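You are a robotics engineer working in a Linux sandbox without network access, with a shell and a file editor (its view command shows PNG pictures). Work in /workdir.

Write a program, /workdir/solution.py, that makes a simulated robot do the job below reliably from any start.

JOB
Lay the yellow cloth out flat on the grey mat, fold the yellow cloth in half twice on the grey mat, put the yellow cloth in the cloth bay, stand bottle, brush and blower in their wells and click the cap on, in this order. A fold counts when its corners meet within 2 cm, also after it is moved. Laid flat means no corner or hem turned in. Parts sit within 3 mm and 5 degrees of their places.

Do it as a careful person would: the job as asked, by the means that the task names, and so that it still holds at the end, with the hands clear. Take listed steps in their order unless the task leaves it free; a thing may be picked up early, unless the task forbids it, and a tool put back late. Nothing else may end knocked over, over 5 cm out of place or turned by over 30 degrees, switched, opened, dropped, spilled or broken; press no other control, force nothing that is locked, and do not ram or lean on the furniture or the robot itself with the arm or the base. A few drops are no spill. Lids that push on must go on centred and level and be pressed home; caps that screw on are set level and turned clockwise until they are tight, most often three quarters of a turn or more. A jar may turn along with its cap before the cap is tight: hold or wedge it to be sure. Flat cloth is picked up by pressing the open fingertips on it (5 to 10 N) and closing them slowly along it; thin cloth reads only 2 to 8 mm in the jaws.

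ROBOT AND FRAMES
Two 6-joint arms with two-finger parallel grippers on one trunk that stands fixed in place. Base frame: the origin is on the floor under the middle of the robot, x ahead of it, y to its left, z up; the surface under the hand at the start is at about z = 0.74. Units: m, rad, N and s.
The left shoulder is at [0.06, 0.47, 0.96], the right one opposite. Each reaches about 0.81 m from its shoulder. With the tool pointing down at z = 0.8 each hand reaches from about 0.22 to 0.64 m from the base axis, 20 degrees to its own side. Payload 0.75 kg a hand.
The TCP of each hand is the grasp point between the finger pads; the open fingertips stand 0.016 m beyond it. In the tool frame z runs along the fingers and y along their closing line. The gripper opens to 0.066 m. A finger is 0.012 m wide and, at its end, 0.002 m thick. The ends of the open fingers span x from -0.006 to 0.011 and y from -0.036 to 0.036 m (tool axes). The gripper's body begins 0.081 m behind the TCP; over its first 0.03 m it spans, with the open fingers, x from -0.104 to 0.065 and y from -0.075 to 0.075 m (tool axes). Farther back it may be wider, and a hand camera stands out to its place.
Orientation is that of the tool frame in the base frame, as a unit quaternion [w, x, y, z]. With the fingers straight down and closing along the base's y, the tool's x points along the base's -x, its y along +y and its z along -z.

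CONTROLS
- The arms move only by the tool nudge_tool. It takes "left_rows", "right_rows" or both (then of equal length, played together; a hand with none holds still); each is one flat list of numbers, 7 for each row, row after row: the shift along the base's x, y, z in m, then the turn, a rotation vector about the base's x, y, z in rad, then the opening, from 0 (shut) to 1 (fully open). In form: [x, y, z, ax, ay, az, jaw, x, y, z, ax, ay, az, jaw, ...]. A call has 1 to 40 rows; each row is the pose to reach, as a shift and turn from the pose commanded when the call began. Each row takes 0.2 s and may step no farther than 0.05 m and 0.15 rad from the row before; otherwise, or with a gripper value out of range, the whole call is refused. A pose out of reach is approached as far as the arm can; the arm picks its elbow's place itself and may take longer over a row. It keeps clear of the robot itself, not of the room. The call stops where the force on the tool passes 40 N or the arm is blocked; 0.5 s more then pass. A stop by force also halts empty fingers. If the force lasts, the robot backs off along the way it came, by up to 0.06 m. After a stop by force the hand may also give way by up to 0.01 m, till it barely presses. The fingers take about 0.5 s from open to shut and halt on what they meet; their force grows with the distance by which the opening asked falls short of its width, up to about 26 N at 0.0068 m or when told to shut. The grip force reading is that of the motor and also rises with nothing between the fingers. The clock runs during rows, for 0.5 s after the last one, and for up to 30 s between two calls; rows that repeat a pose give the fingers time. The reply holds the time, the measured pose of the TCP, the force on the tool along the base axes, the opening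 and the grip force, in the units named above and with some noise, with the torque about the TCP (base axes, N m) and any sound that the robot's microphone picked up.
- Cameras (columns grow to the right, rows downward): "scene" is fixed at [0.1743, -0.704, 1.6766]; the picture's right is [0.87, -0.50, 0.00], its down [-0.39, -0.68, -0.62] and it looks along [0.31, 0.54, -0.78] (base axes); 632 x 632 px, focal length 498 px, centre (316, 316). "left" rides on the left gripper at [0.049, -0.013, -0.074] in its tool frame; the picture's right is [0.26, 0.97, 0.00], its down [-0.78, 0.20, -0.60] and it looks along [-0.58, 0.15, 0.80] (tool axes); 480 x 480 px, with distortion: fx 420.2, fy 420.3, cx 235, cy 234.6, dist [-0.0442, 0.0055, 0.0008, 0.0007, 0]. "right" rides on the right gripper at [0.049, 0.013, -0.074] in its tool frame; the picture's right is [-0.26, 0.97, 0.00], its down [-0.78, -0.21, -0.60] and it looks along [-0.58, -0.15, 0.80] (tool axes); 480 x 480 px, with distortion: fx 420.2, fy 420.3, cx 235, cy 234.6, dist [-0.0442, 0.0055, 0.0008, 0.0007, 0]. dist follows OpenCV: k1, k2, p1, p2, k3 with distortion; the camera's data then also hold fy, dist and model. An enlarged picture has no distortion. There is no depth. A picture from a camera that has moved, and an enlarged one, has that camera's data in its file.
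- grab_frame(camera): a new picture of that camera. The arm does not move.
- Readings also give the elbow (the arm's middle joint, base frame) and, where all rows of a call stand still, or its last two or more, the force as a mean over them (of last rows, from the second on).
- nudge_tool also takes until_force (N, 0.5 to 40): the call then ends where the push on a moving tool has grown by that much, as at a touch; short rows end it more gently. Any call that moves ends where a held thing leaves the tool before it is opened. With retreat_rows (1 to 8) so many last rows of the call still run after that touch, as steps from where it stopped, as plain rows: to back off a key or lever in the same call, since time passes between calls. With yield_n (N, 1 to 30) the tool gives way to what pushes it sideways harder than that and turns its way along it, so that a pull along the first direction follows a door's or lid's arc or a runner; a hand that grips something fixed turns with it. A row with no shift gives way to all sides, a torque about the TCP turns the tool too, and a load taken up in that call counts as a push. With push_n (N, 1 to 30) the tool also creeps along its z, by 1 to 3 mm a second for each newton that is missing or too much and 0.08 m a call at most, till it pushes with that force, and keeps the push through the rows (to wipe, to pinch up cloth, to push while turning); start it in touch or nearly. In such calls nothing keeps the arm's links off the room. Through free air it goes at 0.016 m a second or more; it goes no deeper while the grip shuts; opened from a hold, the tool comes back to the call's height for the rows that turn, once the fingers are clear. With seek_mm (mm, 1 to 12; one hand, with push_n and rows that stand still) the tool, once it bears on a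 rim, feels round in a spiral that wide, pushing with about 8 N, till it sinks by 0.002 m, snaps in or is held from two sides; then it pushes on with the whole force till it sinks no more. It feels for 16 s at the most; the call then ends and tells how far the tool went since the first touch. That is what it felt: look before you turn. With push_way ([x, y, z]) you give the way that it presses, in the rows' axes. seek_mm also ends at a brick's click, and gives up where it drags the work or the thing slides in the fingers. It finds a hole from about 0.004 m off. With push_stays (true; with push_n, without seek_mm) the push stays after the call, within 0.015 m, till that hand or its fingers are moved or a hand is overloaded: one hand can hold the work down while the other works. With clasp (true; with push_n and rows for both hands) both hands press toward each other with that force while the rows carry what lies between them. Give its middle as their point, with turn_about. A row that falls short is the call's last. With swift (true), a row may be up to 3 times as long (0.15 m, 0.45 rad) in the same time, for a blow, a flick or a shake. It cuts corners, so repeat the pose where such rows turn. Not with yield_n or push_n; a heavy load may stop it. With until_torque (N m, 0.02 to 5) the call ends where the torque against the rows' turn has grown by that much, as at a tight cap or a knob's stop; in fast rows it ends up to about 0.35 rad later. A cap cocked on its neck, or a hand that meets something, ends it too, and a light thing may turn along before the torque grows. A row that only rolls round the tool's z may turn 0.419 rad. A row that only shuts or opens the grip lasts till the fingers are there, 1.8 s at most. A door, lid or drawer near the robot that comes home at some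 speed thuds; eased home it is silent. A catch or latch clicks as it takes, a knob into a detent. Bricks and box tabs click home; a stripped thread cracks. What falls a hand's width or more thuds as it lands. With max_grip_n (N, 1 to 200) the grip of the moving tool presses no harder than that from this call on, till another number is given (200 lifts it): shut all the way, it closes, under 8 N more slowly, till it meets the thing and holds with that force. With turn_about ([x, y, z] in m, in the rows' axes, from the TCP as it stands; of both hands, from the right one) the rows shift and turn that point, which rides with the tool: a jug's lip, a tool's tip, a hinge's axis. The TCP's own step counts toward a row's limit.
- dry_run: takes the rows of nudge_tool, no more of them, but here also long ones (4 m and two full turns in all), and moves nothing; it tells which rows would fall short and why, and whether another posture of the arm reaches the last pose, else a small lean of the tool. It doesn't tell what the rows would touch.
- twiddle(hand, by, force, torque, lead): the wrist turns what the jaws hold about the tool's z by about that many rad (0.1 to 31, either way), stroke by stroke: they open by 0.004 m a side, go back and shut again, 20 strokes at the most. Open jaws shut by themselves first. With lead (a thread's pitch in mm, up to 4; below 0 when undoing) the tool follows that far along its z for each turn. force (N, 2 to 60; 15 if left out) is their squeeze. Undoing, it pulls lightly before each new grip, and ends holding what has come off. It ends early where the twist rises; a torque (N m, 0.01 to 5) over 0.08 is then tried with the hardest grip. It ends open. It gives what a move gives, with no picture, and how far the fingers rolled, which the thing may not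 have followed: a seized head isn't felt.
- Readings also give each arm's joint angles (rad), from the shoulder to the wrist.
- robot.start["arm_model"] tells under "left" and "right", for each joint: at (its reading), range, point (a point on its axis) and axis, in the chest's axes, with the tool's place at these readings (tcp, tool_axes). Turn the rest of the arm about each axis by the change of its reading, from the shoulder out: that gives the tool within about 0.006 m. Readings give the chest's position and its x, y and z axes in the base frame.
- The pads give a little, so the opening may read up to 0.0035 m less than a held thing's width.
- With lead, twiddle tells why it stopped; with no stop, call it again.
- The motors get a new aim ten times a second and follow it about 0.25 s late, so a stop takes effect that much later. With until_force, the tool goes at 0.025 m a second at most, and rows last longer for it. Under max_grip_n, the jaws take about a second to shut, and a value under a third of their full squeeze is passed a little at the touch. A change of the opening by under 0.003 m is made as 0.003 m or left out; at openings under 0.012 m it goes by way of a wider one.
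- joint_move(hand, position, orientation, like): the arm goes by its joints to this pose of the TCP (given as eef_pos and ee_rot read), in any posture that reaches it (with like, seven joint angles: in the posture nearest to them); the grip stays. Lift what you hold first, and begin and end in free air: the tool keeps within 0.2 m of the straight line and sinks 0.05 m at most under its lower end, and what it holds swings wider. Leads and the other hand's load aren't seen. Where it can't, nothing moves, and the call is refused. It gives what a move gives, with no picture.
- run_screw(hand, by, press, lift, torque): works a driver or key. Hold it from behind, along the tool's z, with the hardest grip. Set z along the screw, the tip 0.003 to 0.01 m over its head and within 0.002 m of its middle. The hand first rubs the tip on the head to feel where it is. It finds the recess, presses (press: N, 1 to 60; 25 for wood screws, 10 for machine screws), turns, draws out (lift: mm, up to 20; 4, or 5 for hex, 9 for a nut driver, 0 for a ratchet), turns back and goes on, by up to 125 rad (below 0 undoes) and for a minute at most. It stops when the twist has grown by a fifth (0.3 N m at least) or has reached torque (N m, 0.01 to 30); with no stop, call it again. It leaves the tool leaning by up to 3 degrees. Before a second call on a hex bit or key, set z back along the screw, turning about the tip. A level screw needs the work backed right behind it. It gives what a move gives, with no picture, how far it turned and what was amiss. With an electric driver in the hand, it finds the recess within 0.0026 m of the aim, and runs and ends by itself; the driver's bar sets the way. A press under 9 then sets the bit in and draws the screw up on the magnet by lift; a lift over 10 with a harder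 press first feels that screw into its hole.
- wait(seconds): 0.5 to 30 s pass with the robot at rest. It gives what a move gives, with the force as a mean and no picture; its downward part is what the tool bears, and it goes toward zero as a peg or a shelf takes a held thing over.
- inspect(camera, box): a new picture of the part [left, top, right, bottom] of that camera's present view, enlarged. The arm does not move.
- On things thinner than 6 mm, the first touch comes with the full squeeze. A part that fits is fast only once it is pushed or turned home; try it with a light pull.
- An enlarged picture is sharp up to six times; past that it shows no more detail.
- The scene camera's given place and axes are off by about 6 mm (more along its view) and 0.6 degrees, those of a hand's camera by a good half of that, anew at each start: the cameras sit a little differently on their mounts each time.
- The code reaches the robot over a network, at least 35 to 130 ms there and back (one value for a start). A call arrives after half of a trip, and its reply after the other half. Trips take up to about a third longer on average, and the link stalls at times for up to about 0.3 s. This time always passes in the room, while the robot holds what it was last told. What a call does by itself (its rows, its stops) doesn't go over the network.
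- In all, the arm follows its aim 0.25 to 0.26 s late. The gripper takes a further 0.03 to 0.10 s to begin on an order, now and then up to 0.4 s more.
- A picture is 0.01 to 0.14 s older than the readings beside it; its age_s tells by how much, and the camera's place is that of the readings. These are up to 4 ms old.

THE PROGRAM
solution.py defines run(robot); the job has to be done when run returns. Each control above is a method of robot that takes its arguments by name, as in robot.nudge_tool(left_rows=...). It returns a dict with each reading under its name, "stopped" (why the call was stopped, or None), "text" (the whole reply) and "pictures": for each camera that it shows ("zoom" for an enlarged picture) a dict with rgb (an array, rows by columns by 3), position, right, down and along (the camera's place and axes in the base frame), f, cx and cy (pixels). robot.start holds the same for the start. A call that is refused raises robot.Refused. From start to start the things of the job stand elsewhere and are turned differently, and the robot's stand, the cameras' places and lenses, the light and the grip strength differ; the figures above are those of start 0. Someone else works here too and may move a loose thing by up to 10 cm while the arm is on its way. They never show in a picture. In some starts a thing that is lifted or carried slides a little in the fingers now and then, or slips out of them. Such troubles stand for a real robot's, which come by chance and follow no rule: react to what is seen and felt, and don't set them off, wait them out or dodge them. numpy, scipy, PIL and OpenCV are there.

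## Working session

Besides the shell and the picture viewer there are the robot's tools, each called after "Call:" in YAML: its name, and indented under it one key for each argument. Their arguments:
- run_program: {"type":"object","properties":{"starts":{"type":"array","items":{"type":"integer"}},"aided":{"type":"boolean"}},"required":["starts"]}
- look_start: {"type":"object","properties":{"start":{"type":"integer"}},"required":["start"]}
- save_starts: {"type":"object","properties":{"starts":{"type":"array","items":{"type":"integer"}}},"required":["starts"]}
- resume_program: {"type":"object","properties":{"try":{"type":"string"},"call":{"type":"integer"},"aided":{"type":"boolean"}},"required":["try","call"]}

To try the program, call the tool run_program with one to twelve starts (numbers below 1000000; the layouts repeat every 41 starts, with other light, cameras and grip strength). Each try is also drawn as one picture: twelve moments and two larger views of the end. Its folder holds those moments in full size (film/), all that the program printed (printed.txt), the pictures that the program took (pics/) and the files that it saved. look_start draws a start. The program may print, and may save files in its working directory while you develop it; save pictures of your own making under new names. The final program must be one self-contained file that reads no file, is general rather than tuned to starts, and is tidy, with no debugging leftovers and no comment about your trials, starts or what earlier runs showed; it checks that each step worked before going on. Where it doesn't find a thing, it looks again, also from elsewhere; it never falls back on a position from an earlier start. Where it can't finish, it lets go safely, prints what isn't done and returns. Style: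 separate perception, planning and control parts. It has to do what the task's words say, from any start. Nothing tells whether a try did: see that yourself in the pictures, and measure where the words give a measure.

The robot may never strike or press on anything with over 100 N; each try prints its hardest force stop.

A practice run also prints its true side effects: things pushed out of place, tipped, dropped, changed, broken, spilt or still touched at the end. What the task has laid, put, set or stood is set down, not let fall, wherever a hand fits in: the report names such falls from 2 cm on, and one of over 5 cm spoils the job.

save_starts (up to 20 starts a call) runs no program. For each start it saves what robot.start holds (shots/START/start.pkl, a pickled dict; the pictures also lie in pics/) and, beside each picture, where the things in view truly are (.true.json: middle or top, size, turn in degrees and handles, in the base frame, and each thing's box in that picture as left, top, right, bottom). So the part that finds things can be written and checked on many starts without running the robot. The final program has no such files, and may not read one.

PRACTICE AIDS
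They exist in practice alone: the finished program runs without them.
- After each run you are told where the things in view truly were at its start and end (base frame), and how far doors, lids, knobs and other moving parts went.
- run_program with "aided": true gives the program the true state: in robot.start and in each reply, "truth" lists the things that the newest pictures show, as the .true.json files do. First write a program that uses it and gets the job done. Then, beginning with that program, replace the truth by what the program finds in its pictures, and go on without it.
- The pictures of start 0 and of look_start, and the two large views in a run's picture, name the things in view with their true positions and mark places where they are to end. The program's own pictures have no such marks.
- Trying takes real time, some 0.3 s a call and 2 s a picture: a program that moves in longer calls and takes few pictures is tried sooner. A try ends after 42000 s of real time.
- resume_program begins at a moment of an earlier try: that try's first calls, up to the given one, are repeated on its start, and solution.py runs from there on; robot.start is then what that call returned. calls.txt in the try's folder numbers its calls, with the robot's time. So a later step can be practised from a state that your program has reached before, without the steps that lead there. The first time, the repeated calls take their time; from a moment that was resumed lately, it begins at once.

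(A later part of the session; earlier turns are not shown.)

```bash
cd /workdir; wc -l src/*.py dev/jobs.py dev/devrun.py; cat src/n_cloth.py
```

```text
    57 src/a_head.py
   180 src/b_kin.py
   458 src/c_calib.py
   192 src/d_cloth.py
   353 src/e_parts.py
   155 src/k_plan.py
   386 src/l_plan_cloth.py
   111 src/l_plan_parts.py
   219 src/m_control.py
   508 src/n_cloth.py
   273 src/o_parts.py
    49 src/p_survey.py
    66 dev/jobs.py
   126 dev/devrun.py
  3133 total
# ======================================================================================================
# Control: the cloth
# ======================================================================================================
class ClothWork:
    """Spreads, folds and stows the cloth."""

    def __init__(self, rig):
        self.rig, self.room, self.calibration = rig, rig.room, rig.calibration
        self.middle = self.calibration.mat([0.0, 0.3, TABLE])  # where the cloth is looked for first
        self.worn, self.opposite = [], False  # where corners were last let go, and whether they were opposite ones
        self.turned = False  # whether the last lay turned the cloth over, which leaves the held hem folded on top
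        self.missed = LEVEL  # where a close look last failed to show a tip
        self.held = {}  # by hand: the bearing that the held tip points to, from the bearing that the hand faces

    # ------------------------------------------------------------------------------------------ looking
    def outline(self, hands=HANDS, distance=0.46, z=TABLE + 0.002):
        """The cloth's outline, from as many pictures as it takes to see all round it."""
        rig, views = self.rig, []
        elsewhere = [self.calibration.mat([x, y, TABLE]) for x, y in ((0, 0), (0, 0.35), (0, -0.3), (0, 0.6), (0.25, 0.35))]
        targets = {hand: self.middle - 0.03 * unit(at_height(self.middle - SHOULDER[hand], 0)) for hand in hands}
        for tries in range(8):
            views += rig.sight(targets, distance, swing=0.4 * (tries % 3 - 1) * (tries > 1))
            outline = Outline(views, self.calibration, z)
            if not outline.found and not elsewhere:
                break
            wanted = [elsewhere.pop(0)] if not outline.found else [
                gap for gap in outline.gaps() if all(norm(gap - rig.tip(hand)) > 0.12 for hand in self.held)]
            if outline.found:
                self.middle = outline.centre
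                if not wanted or tries >= 3:
                    return outline
            targets = {min(hands, key=lambda hand: norm(point - SHOULDER[hand])): point for point in wanted[::-1]}
        raise Failed("the cloth is not to be seen")

    # ------------------------------------------------------------------------------------------ holding
    def holds(self):
        return {hand: Hold.of(hand, self.rig.tool(hand)) for hand in self.held}

    def grips(self, hand):
        return self.rig.opening[hand] > 0.0006

    def approach(self, holds, jaws=None):
        """Bring the hands over their holds, open unless `jaws` says otherwise; an idle hand gets out of the way."""
        goals = {hand: self.rig.arm(hand).joints(hover_over(hold)) for hand, hold in holds.items()}
        goals.update({hand: resting_joints(self.room, hand) for hand in HANDS if hand not in holds and hand not in self.held})
        self.rig.travel(goals, hold=1, jaws=jaws or {hand: 1.0 for hand in holds})

    def touch(self, holds, jaws, push):
        """From the hover, set the fingertips down and press."""
        rig = self.rig
        rig.glide({hand: [hold.pose.shifted(0.016 * UP)] for hand, hold in holds.items()}, 0.08, jaws=jaws)
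        rig.settle({hand: hold.pose.shifted(0.013 * UP) for hand, hold in holds.items()}, 0.002, 2)
        rig.glide({hand: [hold.pose.shifted(0.002 * UP)] for hand, hold in holds.items()}, 0.05)
        rig.grip(jaws, 3, push_n=push, push_way=[0, 0, -1])

    def pinch(self, holds, jaws, push=6.0, rows=4):
        """Press the fingertips down and close them over so many rows."""
        rig = self.rig
        self.touch(holds, jaws, push)
        for _ in range(2):
            closing = {hand: [(1e-4 * (k % 2) * UP, LEVEL, max(0, rig.jaw[hand] * (1 - (k + 1) / rows))) for k in range(rows + 2)]
                       for hand in holds}
            if not rig.send(closing):
                break
        self.held.update({hand: 0.0 for hand in holds})

    def slide_jaws(self, stays, jaw, rows, still=1, rise=0.0, lean=0.0, **options):
        """Open or shut the jaws while one finger keeps its place: the one on the side `stays`, by hand.

        Meanwhile that finger rises by `rise`, and the hand leans towards it by `lean`."""
        rig, tracks, jaws = self.rig, {}, {}
        times = np.minimum(1, np.arange(1, rows + still + 1) / rows)
        for hand, way in stays.items():
            start, first = Hold.of(hand, rig.tool(hand)), max(rig.jaw[hand], rig.opening[hand] / JAW_SPAN)
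            side = np.sign(start.pose.r[:, 1] @ way)
            pivot = start.tip + side * max(first * JAW_SPAN, 0.003) / 2 * start.pose.r[:, 1]
            tracks[hand], jaws[hand] = [], first + times * (jaw - first)
            for t, opening in zip(times, jaws[hand] * JAW_SPAN):
                hold = start.at(start.tip, start.lean + lean * t ** 2 * way)
                hold = hold.at(pivot + t ** 2 * rise * UP - side * max(opening, 0.003) / 2 * hold.pose.r[:, 1])
                tracks[hand].append(rig.arm(hand).joints(hold.pose, rig.joints[hand]))
            if any(q is None for q in tracks[hand]):
                raise Failed("the cloth is out of reach")
        rig.play({hand: np.array(track) for hand, track in tracks.items()}, jaws, **options)

    def pinch_tips(self, tips, turn=0.0):
        """Pinch tips of the cloth, after a close look at each; a pinch that comes up empty is tried wider."""
        rig = self.rig
        joints = rig.joints if self.held else None
        plans = {hand: plan_tip_pinch(self.room, hand, tip, turn, joints) for hand, tip in tips.items()}
        if None in plans.values():
            raise Failed("a corner is out of reach")
        holds = {hand: plan[0] for hand, plan in plans.items()}
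        self.approach(holds)
        for hand, tip in tips.items():
            close = Outline([rig.look(hand)], self.calibration)
            near = [other for other in (close.tips if close.found else []) if norm(other.point - tip.point) < 0.025]
            if near:
                shift = min(near, key=lambda other: norm(other.point - tip.point) - 0.01 * other.score).point - tip.point
                moved = holds[hand].at(holds[hand].tip + shift)
                holds[hand] = moved if rig.arm(hand).joints(moved.pose) is not None else holds[hand]
            elif (not close.found or norm(close.points - tip.point).min() > 0.035) and norm(tip.point - self.missed) > 0.02:
                self.missed = tip.point
                raise Failed("the corner is no longer there")
        self.pinch(holds, {hand: tip.opening / JAW_SPAN for hand, tip in tips.items()})
        again = {hand: hold.at(hold.tip - 0.011 * tips[hand].out) for hand, hold in holds.items() if not self.grips(hand)}
        if again:
            rig.withdraw(again, 0.02)
            self.pinch(again, {hand: tips[hand].opening / JAW_SPAN + 0.12 for hand in again}, 8.0)
        if not all(self.grips(hand) for hand in holds):
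            raise Failed("a pinch came up empty")
        self.held.update({hand: bearing(tip.out) - holds[hand].facing for hand, tip in tips.items()})

    def carry(self, stages, speed=0.14):
        """Move the holding hands through stages; fails if the cloth leaves one of them."""
        rig = self.rig
        poses = plan_carry(self.room, rig.joints, stages)
        for _ in range(3):
            stopped = rig.glide(poses, speed)
            if not all(self.grips(hand) for hand in poses):
                raise Failed("the cloth slipped out")
            if not stopped:
                return
            reached = np.sum([[rig.tool(hand).gap(pose)[0] for pose in way] for hand, way in poses.items()], 0).argmin()
            poses = {hand: way[min(reached + 1, len(way) - 1):] for hand, way in poses.items()}
        raise Failed("the hands were stopped: " + stopped)

    def lay(self, ends, way, length, travel, trail, fullness=1.6, speed=0.11):
        """Lift the cloth clear, and lay it along `way` until the hands are at `ends`."""
        for less in np.arange(0, 0.12, 0.015):
            stages = lay_stages(ends, way, length, travel - less, trail, fullness)
            if can_hold(self.room, stages[0]):
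                break
        rising = blend(self.holds(), stages[0], 0.15)
        self.carry([{hand: hold.at(at_height(hold.tip, stages[0][hand].tip[2])) for hand, hold in rising.items()}, stages[0]])
        self.rig.wait(0.8)
        self.carry(stages[1:], speed)

    def release(self, jaw, away=None):
        """Open the holding hands, each moving `away` meanwhile, and draw them back along their fingers."""
        rig, hands = self.rig, list(self.held)
        self.held = {}
        if away:
            rig.shift({hand: [away[hand]] for hand in hands}, 0.03, {hand: jaw for hand in hands})
        else:
            rig.grip({hand: jaw for hand in hands}, 2)
        rig.withdraw(hands)

    def put_down(self):
        """After a failure: lower what is still held to the table, and let go."""
        empty = {hand: self.held.pop(hand) for hand in list(self.held) if not self.grips(hand)}
        if empty:
            self.rig.grip({hand: 0.5 for hand in empty})
            self.rig.withdraw(empty)
        if len(self.held) == 1:
            self.rig.rest(*(hand for hand in HANDS if hand not in self.held))
        holds = self.holds()
        if holds:
            middle = np.mean([hold.tip for hold in holds.values()], 0)
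            height = middle[2] - TABLE
            goal = np.array([self.calibration.mat.p[0] - 0.08, 0.0 if len(holds) == 2 else -0.1 * SIDE[next(iter(holds))], 0.0])
            shift = at_height(goal - middle, 0) * min(1.0, height / 0.1) if height > 0.03 else LEVEL
            self.carry([{hand: hold.at(at_height(hold.tip + shift, TABLE + 0.012)) for hand, hold in holds.items()}])
            self.worn = [self.rig.tip(hand) for hand in holds]
            self.release(0.6)

    # ---------------------------------------------------------------------------------------- spreading
    def span(self):
        return norm(self.rig.tip("left") - self.rig.tip("right"))

    def corner_holds(self, middle, way, span, height):
        """Holds for two corners that lead the cloth along `way`, each hand turned as its corner would have it."""
        holds = {}
        for hand, hold in self.holds().items():
            tip = at_height(middle - SIDE[hand] * span / 2 * LEFTWARD, TABLE + height)
            facing = hold.facing + wrap(bearing(way - SIDE[hand] * LEFTWARD) - hold.facing - self.held[hand])
            home = bearing(tip - SHOULDER[hand])
            holds[hand] = Hold(tip, np.clip(facing, home - 2.2, home + 2.2))
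        return holds

    def take_from_heap(self, outline):
        """Draw the likeliest corner out to the right, and take the end of the hem that trails from it as well."""
        rig, mat = self.rig, self.calibration.mat
        options = [(tip.score * freshness(tip, self.worn) * np.exp(-0.3 * plan[1]) * (1.3 if hand == "right" else 1), hand, tip)
                   for tip in outline.tips for hand in HANDS for plan in [plan_tip_pinch(self.room, hand, tip)] if plan]
        if not options:
            raise Failed("no corner of the cloth is in reach")
        _, hand, tip = max(options, key=lambda option: option[0])
        self.pinch_tips({hand: tip})
        place = np.array([mat.p[0] - 0.07, -0.03, TABLE])
        if hand == "left":
            self.drag("left", place + 0.012 * UP, 0.1)
            self.release(0.6)
            self.middle = place + 0.12 * LEFTWARD
            self.pinch_tips({"right": self.outline(["left"], 0.4).tip_near(place - 0.02 * LEFTWARD)})
        for hang in (True,) if self.worn else (False, True):
            self.drag("right", place - (0.17 if hang else 0.07) * LEFTWARD + 0.07 * UP, 0.07, 0.5 * LEFTWARD, hang)
            self.middle = at_height(rig.tip("right") + 0.17 * LEFTWARD, TABLE)
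            outline = self.outline(["left"], 0.42)
            tip = second_corner(self.room, outline, rig.tip("right"), rig.joints, hang)
            if tip is not None:
                self.pinch_tips({"left": tip})
                return outline
        raise Failed("no second corner is in reach")

    def drag(self, hand, goal, lift, lean=LEVEL, hang=False):
        """Lift a held tip and draw it to the goal, where it points to the right. With `hang`, the cloth first hangs from it."""
        hold = self.holds()[hand]
        home = bearing(goal - SHOULDER[hand])
        end = Hold(goal, np.clip(hold.facing + wrap(-np.pi / 2 - hold.facing - self.held[hand]), home - 1.9, home + 1.9), lean)
        if hang:
            self.lay({hand: end}, -LEFTWARD, 0.29, 0.36, 0.0, speed=0.16)
        else:
            ways = [hold.towards(end, t) for t in (0.25, 0.7)]
            self.carry([{hand: way.at(at_height(way.tip, TABLE + lift))} for way in ways] + [{hand: end}])

    def stretch(self, middle, way):
        """Draw the two held corners apart until the cloth between them is taut. Gives their distance."""
        self.carry([self.corner_holds(middle, way, max(0.2, min(self.span(), 0.27)), 0.1)])
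        for _ in range(10):
            before = self.span()
            self.rig.grip({"left": 0.0}, 10, push_n=3, push_way=[0, 1, 0])
            if not all(self.grips(hand) for hand in HANDS):
                raise Failed("the cloth slipped out")
            if self.span() < before + 0.006 or self.span() > 0.35:
                break
        return self.span()

    def spread_once(self, outline, square):
        """Take two corners, let the cloth hang from them, and lay it down again, with each face up in turn.

        What is turned under comes on top when the cloth is turned over, and there it unrolls as it trails."""
        if square is not None:
            candidates = side_candidates(outline, square, self.worn, self.turned)
        else:
            candidates = apex_candidates(outline, self.worn) if self.opposite else edge_candidates(outline, self.worn, self.turned)
        tips, self.opposite = choose_pair(self.room, candidates), False
        if tips is None:
            self.turned = False
            outline = self.take_from_heap(outline)
        else:
            self.pinch_tips(tips, edge_turn(tips))
        left, right = (self.rig.tip(hand) for hand in HANDS)
        out = AHEAD * (1 if np.cross(left - right, outline.centre - right)[2] > 0 else -1)
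        middle = cloth_place(self.room, -1)
        if square is not None and tips is not None:
            span = 0.305 - sum(0.014 if tip.square else 0.022 for tip in tips.values())
        else:
            span = self.stretch(np.array([middle[0], -0.02, 0]), out) - 0.008
< truncated lines 266-287 >
...in strokes}
        self.approach(firsts, shut)
        self.touch(firsts, shut, 5.0)
        for _ in range(3):
            rig.glide({hand: [last.at(at_height(last.tip, rig.tip(hand)[2])).pose] for hand, (_, last) in strokes.items()},
                      0.05, push_n=5.0, push_way=[0, 0, -1])
            if all(norm((rig.tip(hand) - last.tip)[:2]) < 0.002 for hand, (_, last) in strokes.items()):
                break
        rig.glide({hand: [rig.tool(hand).shifted(0.015 * UP), hover_over(last)] for hand, (_, last) in strokes.items()}, 0.1)

    def draw(self, outline, square, middle):
        """Draw the cloth over the mat. That pulls out its pleats, and unrolls what is turned under at its trailing end."""
        self.stroke(plan_drag(self.room, outline, square, middle))
        self.worn, self.middle = [point + middle - square.pose.p for point in self.worn], middle

    def unskew(self, outline, square, skew):
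        self.stroke(plan_unskew(self.room, outline, square, skew))

    def on_mat(self, points):
        return np.abs(self.calibration.mat.inv()(points)[:, :2]).max() < MAT_HALF + 0.002

    def spread(self, deadline):
        """Lay the cloth and tidy it, again and again, until it is flat on the mat. Gives its outline."""
        draws, unskews, way, laid_skew = 0, 0, 1, None
        while self.rig.clock < deadline:
            outline = self.outline()
            trusted = -unit(np.mean(self.worn, 0) - outline.centre) if self.worn and not draws else way * AHEAD
            square = Square(outline, trusted) if outline.area > 0.62 * CLOTH_SIDE ** 2 else None
            square = square if square is not None and square.support > 0.3 else None
            faults = square.faults(0.008 + 0.0007 * draws) if square else []
            try:
                if (square is None or self.turned or square.support < 0.42 or square.lack.max() > (0.07, 0.05, 0.035, 0.02, 0)[min(draws, 4)] and faults):
                    draws, unskews, way, laid_skew = 0, 0, 1, None
                    self.spread_once(outline, square)
                    continue
                laid_skew = square.skew if laid_skew is None else laid_skew
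                excess = square.skew + np.clip(0.8 * laid_skew, -0.0175, 0.0175)  # some of the skew comes back in folding
                if faults or (not draws and square.lack.max() > 0.006) or (draws < 6 and not self.on_mat(square.corners)):
                    worst = square.rim[max(faults, key=lambda place: square.lack[place])] if faults and draws else LEVEL
                    goals = {way: draw_goal(self.room, square, way, 0.01 + 2 * square.lack.max()) for way in (1, -1)}
                    way = 1 if worst[0] < square.pose.p[0] else -1
                    way = way if way * (goals[way] - square.pose.p)[0] > 0.012 else -way
                    draws += 1
                    self.draw(outline, square, goals[way])
                elif abs(excess) > 0.016 and unskews < 2:
                    unskews += 1
                    self.unskew(outline, square, excess + 0.019 * np.sign(excess))
                else:
                    return outline
            except Failed as trouble:
                print("spreading:", trouble)
                self.put_down()
        raise Failed("the cloth does not lie flat")

    # ------------------------------------------------------------------------------------------ folding
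    def fold_first(self, sheet):
        """Pinch the cloth at the middles of its left and right edges, lift it, turn it, and lay both halves down together.

        The strip then points at the robot, with its fold on the right."""
        near_right, far_right, far_left, near_left = sheet.corners
        edges = {"left": (near_left + far_left) / 2, "right": (near_right + far_right) / 2}
        points = {hand: edge + SIDE[hand] * 0.011 * sheet.across for hand, edge in edges.items()}
        holds = plan_fold_pinches(self.room, points, np.pi / 2)
        self.approach(holds)
        self.pinch(holds, {hand: 0.55 for hand in HANDS})
        self.rig.shift({hand: [0.012 * UP] for hand in HANDS}, 0.02)
        if not all(self.grips(hand) for hand in holds):
            raise Failed("a pinch came up empty")
        crease, turn = strip_place(self.room), wrap(np.pi - bearing(points["left"] - points["right"]))
        ends = {hand: Hold(crease + SIDE[hand] * self.span() / 2 * AHEAD + 0.008 * UP, hold.facing + turn) for hand, hold in holds.items()}
        self.lay(ends, -LEFTWARD, 0.142, 0.175, self.trail, 1.8)
        self.release(0.2, {hand: -0.004 * LEFTWARD for hand in HANDS})
        self.shorten_top(crease)
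        self.middle = crease + 0.065 * LEFTWARD

    def shorten_top(self, crease):
        """The upper layer comes to lie a little beyond the lower one. A narrow pinch takes hold of it alone, and draws it back."""
        holds = plan_fold_pinches(self.room, {hand: crease + 0.04 * LEFTWARD + SIDE[hand] * 0.13 * AHEAD for hand in HANDS}, 0.0)
        jaws = {hand: self.narrow / JAW_SPAN for hand in HANDS}
        self.approach(holds, jaws)
        self.touch(holds, jaws, 5.0)
        self.slide_jaws({hand: -LEFTWARD for hand in HANDS}, (self.narrow - self.gather) / JAW_SPAN, 4, still=2)
        self.rig.withdraw(HANDS)

    def scoop(self, hand, scoop, skim):
        """From the hover, feel for the mat, skim over it in under the edge, and shut the upper finger on the cloth."""
        rig, floor = self.rig, 0.0
        rig.glide({hand: [scoop.pose(-0.016, 0.012)]}, 0.08)
        for _ in range(2):
            aim = floor - 0.003
            rig.glide({hand: [scoop.pose(-0.016, aim)]}, 0.04)
            floor = rig.tip(hand)[2] - scoop.pose(0, 0)(TIP)[2]
            if floor > aim + 0.0015:
                break
        for depth in (-0.013, scoop.depth / 2, scoop.depth):
            rig.glide({hand: [scoop.pose(depth, floor + skim + 0.25 * max(0, depth - 0.008))]}, 0.03)
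        self.slide_jaws({hand: -scoop.inward}, 0.0, 4, still=2, rise=0.003)
        self.held[hand] = 0.0

    def close_look(self, *hands, z=TABLE + 0.004):
        return Outline([self.rig.look(hand) for hand in hands], self.calibration, z)

    def clamp_corner(self, strip):
        """Clamp both layers of the strip's open near corner with the left hand. Gives the scoop, and where the corner is.

        They lie too flat for that, so the right hand first gathers them into an arch."""
        rig, way, across, corner = self.rig, strip.ahead, strip.across, strip.corners[3]
        spare = np.clip(2 * (strip.sides[3] - STRIP_WIDTH), 0, 0.012)  # how far one layer may lie short of the other
        for look in (True, False):
            scoop = plan_scoop(self.room, "left", corner + self.inset * way, -across, way, 0.03 + spare, self.depth + spare)
            helper = Hold(scoop.edge - (0.027 + scoop.depth) * across, bearing(across), 0.45 * across)
            if look:
                rig.travel({"left": rig.arm("left").joints(scoop.hover), "right": rig.arm("right").joints(hover_over(helper))},
                           hold=1, jaws={"left": scoop.opening / JAW_SPAN, "right": 1.0})
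                corner = self.close_look("right").corner(corner, -way, across)
                if corner is None:
                    raise Failed("the cloth is no longer there")
        self.touch({"right": helper}, {"right": 0.76}, 6.0)
        rig.grip({"right": 0.545}, 3)
        self.scoop("left", scoop, 0.001)
        rig.shift({"right": [0.006 * UP]}, 0.03)
        rig.grip({"right": 1.0})
        rig.withdraw(["right"])
        if not self.grips("left"):
            raise Failed("a clamp came up empty")
        seen = self.close_look("right", z=TABLE + 0.006).corner(corner, -way, across)
        self.v = dict(first=corner - strip.corners[3], second=LEVEL if seen is None else seen - corner)
        return scoop, corner if seen is None else seen

    def fold_second(self, outline):
        """Turn the strip's near end over on to its far end, with a clamp on each side."""
        rig, strip = self.rig, Sheet(outline)
        way, across = strip.ahead, strip.across
        goal = outline.corner(strip.corners[2], way, across)
        goal = strip.corners[2] if goal is None else goal
        left, corner = self.clamp_corner(strip)
        tail = at_height(corner - rig.tip("left"), 0)
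        right = Scoop(strip.corners[0] + 0.024 * way, across, way, 0.036, 0.03)
        self.pinch_edge("right", right.edge, across, right.opening / JAW_SPAN)
        if not self.grips("right"):
            raise Failed("a pinch came up empty")
        apart = (rig.tip("left") - rig.tip("right")) @ across
        rig.glide({"left": [rig.tool("left").shifted(0.008 * UP + 0.004 * across)],
                   "right": [plan_lean_over(self.room, "right", rig.tip("right") + 0.012 * UP - self.taut * across, right)]}, 0.06)
        far = at_height(goal + (tail @ way + self.beyond) * way - (tail @ across - self.wider) * across, TABLE + self.high)
        line = rig.tip("right") - rig.tip("left")
        for back in np.arange(0, 0.04, 0.012):
            tips = {"left": far - back * way}
            tips["right"] = at_height(tips["left"] + (line @ across + 0.002) * across - (line @ way) * way, TABLE + 0.022)
            joints = {hand: rig.arm(hand).joints(rig.tool(hand).shifted(-back * way), rig.joints[hand]) for hand in HANDS}
            flips = {hand: joints[hand] is not None and plan_flip(self.room, hand, joints[hand], tips[hand], scoop)
                     for hand, scoop in zip(HANDS, (left, right))}
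            if all(flips.values()):
                break
        else:
            raise Failed("the strip's far end is out of reach")
        self.v.update(back=back, tail=tail @ np.column_stack([way, across]), apart=apart, goal=goal - strip.corners[2])
        if back:
            rig.shift({hand: [-back * way] for hand in HANDS}, 0.05)
        rig.glide({hand: poses[:13] for hand, poses in flips.items()}, 0.1)
        moved = self.creep(outline, goal - 0.055 * across, way, back) * way
        rig.glide({hand: [pose.shifted(moved) for pose in poses[13:]] for hand, poses in flips.items()}, 0.06)
        rig.settle({hand: poses[-1].shifted(moved) for hand, poses in flips.items()}, 0.0015, 2)
        self.let_out(left, right, goal + moved - back * way)
        self.middle = strip.centre + CLOTH_SIDE / 4 * way

    def creep(self, outline, point, way, back):
        """How far the edge at a point has crept along `way` since the outline was seen, but for being drawn back."""
        offsets = outline.offset(point, way, 0.035), self.close_look("left").offset(point - (back + 0.008) * way, way, 0.035)
        return -0.008 + (0 if None in offsets else offsets[1] - offsets[0])

    def let_out(self, left, right, corner):
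        """Let the open side go, draw it back with the other hand until it is even with the corner below, and let that go too."""
        rig, way, across = self.rig, left.way, -left.inward
        self.slip_out("left", left, 0.004)
        hold = self.holds_of("left")
        pin = clear_hold(self.room, "left", hold.at(corner - 0.025 * way - 0.022 * across + 0.003 * UP, -0.6 * across), joints=rig.joints)[0]
        rig.shift({"left": [0.025 * UP]}, 0.08)
        rig.glide({"left": [pin.pose.shifted(0.055 * UP + 0.03 * across)]}, 0.1, jaws={"left": 1.0}, hold=1)
        beyond = self.close_look("left").offset(corner - 0.025 * way + 0.01 * across, across, 0.015)
        self.v.update(pull=0 if beyond is None else beyond + 0.01)
        self.pull(beyond, across)
        rig.glide({"left": [pin.pose.shifted(0.03 * UP), pin.pose.shifted(-0.003 * UP)]}, 0.06, jaws={"left": 0.0})
        self.slip_out("right", right, 0.022)
        rig.shift({hand: [0.028 * UP] for hand in HANDS}, 0.06)
        rig.withdraw(HANDS, 0.03)

    def pull(self, beyond, across):
        if beyond is not None and beyond + 0.01 > 0.002:
            self.rig.shift({"right": [-(beyond + 0.01) * across]}, 0.03)

    def holds_of(self, hand):
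        return Hold.of(hand, self.rig.tool(hand))

    def slip_out(self, hand, scoop, rise):
        """Open a clamp a little, and draw it out sideways."""
        del self.held[hand]
        self.slide_jaws({hand: -scoop.inward}, 0.25, 3)
        self.rig.shift({hand: [rise * UP - (scoop.depth + 0.016) * unit(at_height(self.rig.tool(hand).r[:, 2], 0))]}, 0.04)

    def pinch_edge(self, hand, edge, inward, jaw):
        """Press one fingertip on the cloth and keep it there, while the other pushes the edge against it."""
        self.approach({hand: plan_edge_pinch(self.room, hand, edge, inward, jaw * JAW_SPAN)})
        offset = self.close_look(hand, z=TABLE + 0.008).offset(edge, -inward, 0.012)
        if offset is None:
            raise Failed("the cloth is no longer there")
        self.touch({hand: plan_edge_pinch(self.room, hand, edge - offset * inward, inward, jaw * JAW_SPAN)}, {hand: jaw}, 7.0)
        self.slide_jaws({hand: inward}, 0.0, 7, still=2, lean=0.2)
        self.held[hand] = 0.0

    # ------------------------------------------------------------------------------------------ stowing
    def clamp_square(self, square):
        """Clamp all layers of the folded cloth at its right edge, while the left hand holds it down."""
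        rig, edge = self.rig, (square.corners[0] + square.corners[1]) / 2 + self.along * square.ahead
        scoop = plan_scoop(self.room, "right", edge, square.across, square.ahead, 0.048, 0.026)
        pin = plan_pin(self.room, "left", edge + 0.11 * square.across, -0.3 * square.across)
        rig.travel({"right": rig.arm("right").joints(scoop.hover), "left": rig.arm("left").joints(hover_over(pin))},
                   hold=1, jaws={"right": scoop.opening / JAW_SPAN, "left": 0.0})
        if self.close_look("right").offset(edge, -square.across, 0.04) is None:
            raise Failed("the cloth is no longer there")
        self.touch({"left": pin}, {"left": 0.0}, 5.0)
        self.scoop("right", scoop, 0.001)
        rig.withdraw(["left"], 0.08)
        if not self.grips("right"):
            raise Failed("a clamp came up empty")

    def stow(self, square):
        """Take the folded cloth by its right edge, and draw it over the case's wall into the bay."""
        case = self.room.case
        self.clamp_square(square)
        hold = self.holds()["right"]
        end = Hold(case.p, hold.facing + wrap(bearing(case.r[:, 1]) - bearing(square.across)))
        top, last = CASE_TOP + self.low, -0.054
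        way = ((0.15, top, 0.7), (0.06, top, 0.7), (0.01, CASE_TOP + 0.03, 0.6), (last + 0.015, CASE_TOP + 0.005, 0.5), (last, BAY_FLOOR + 0.012, 0.4))
        self.carry([{"right": hold.at(hold.tip - 0.03 * square.across + 0.02 * UP)}]
                   + [{"right": end.at(case([self.along, y, z]), lean * case.r[:, 1])} for y, z, lean in way], 0.08)
        self.release(0.35, {"right": -0.006 * case.r[:, 1] + 0.004 * UP})
        self.middle = case([0, 0, TABLE])
```

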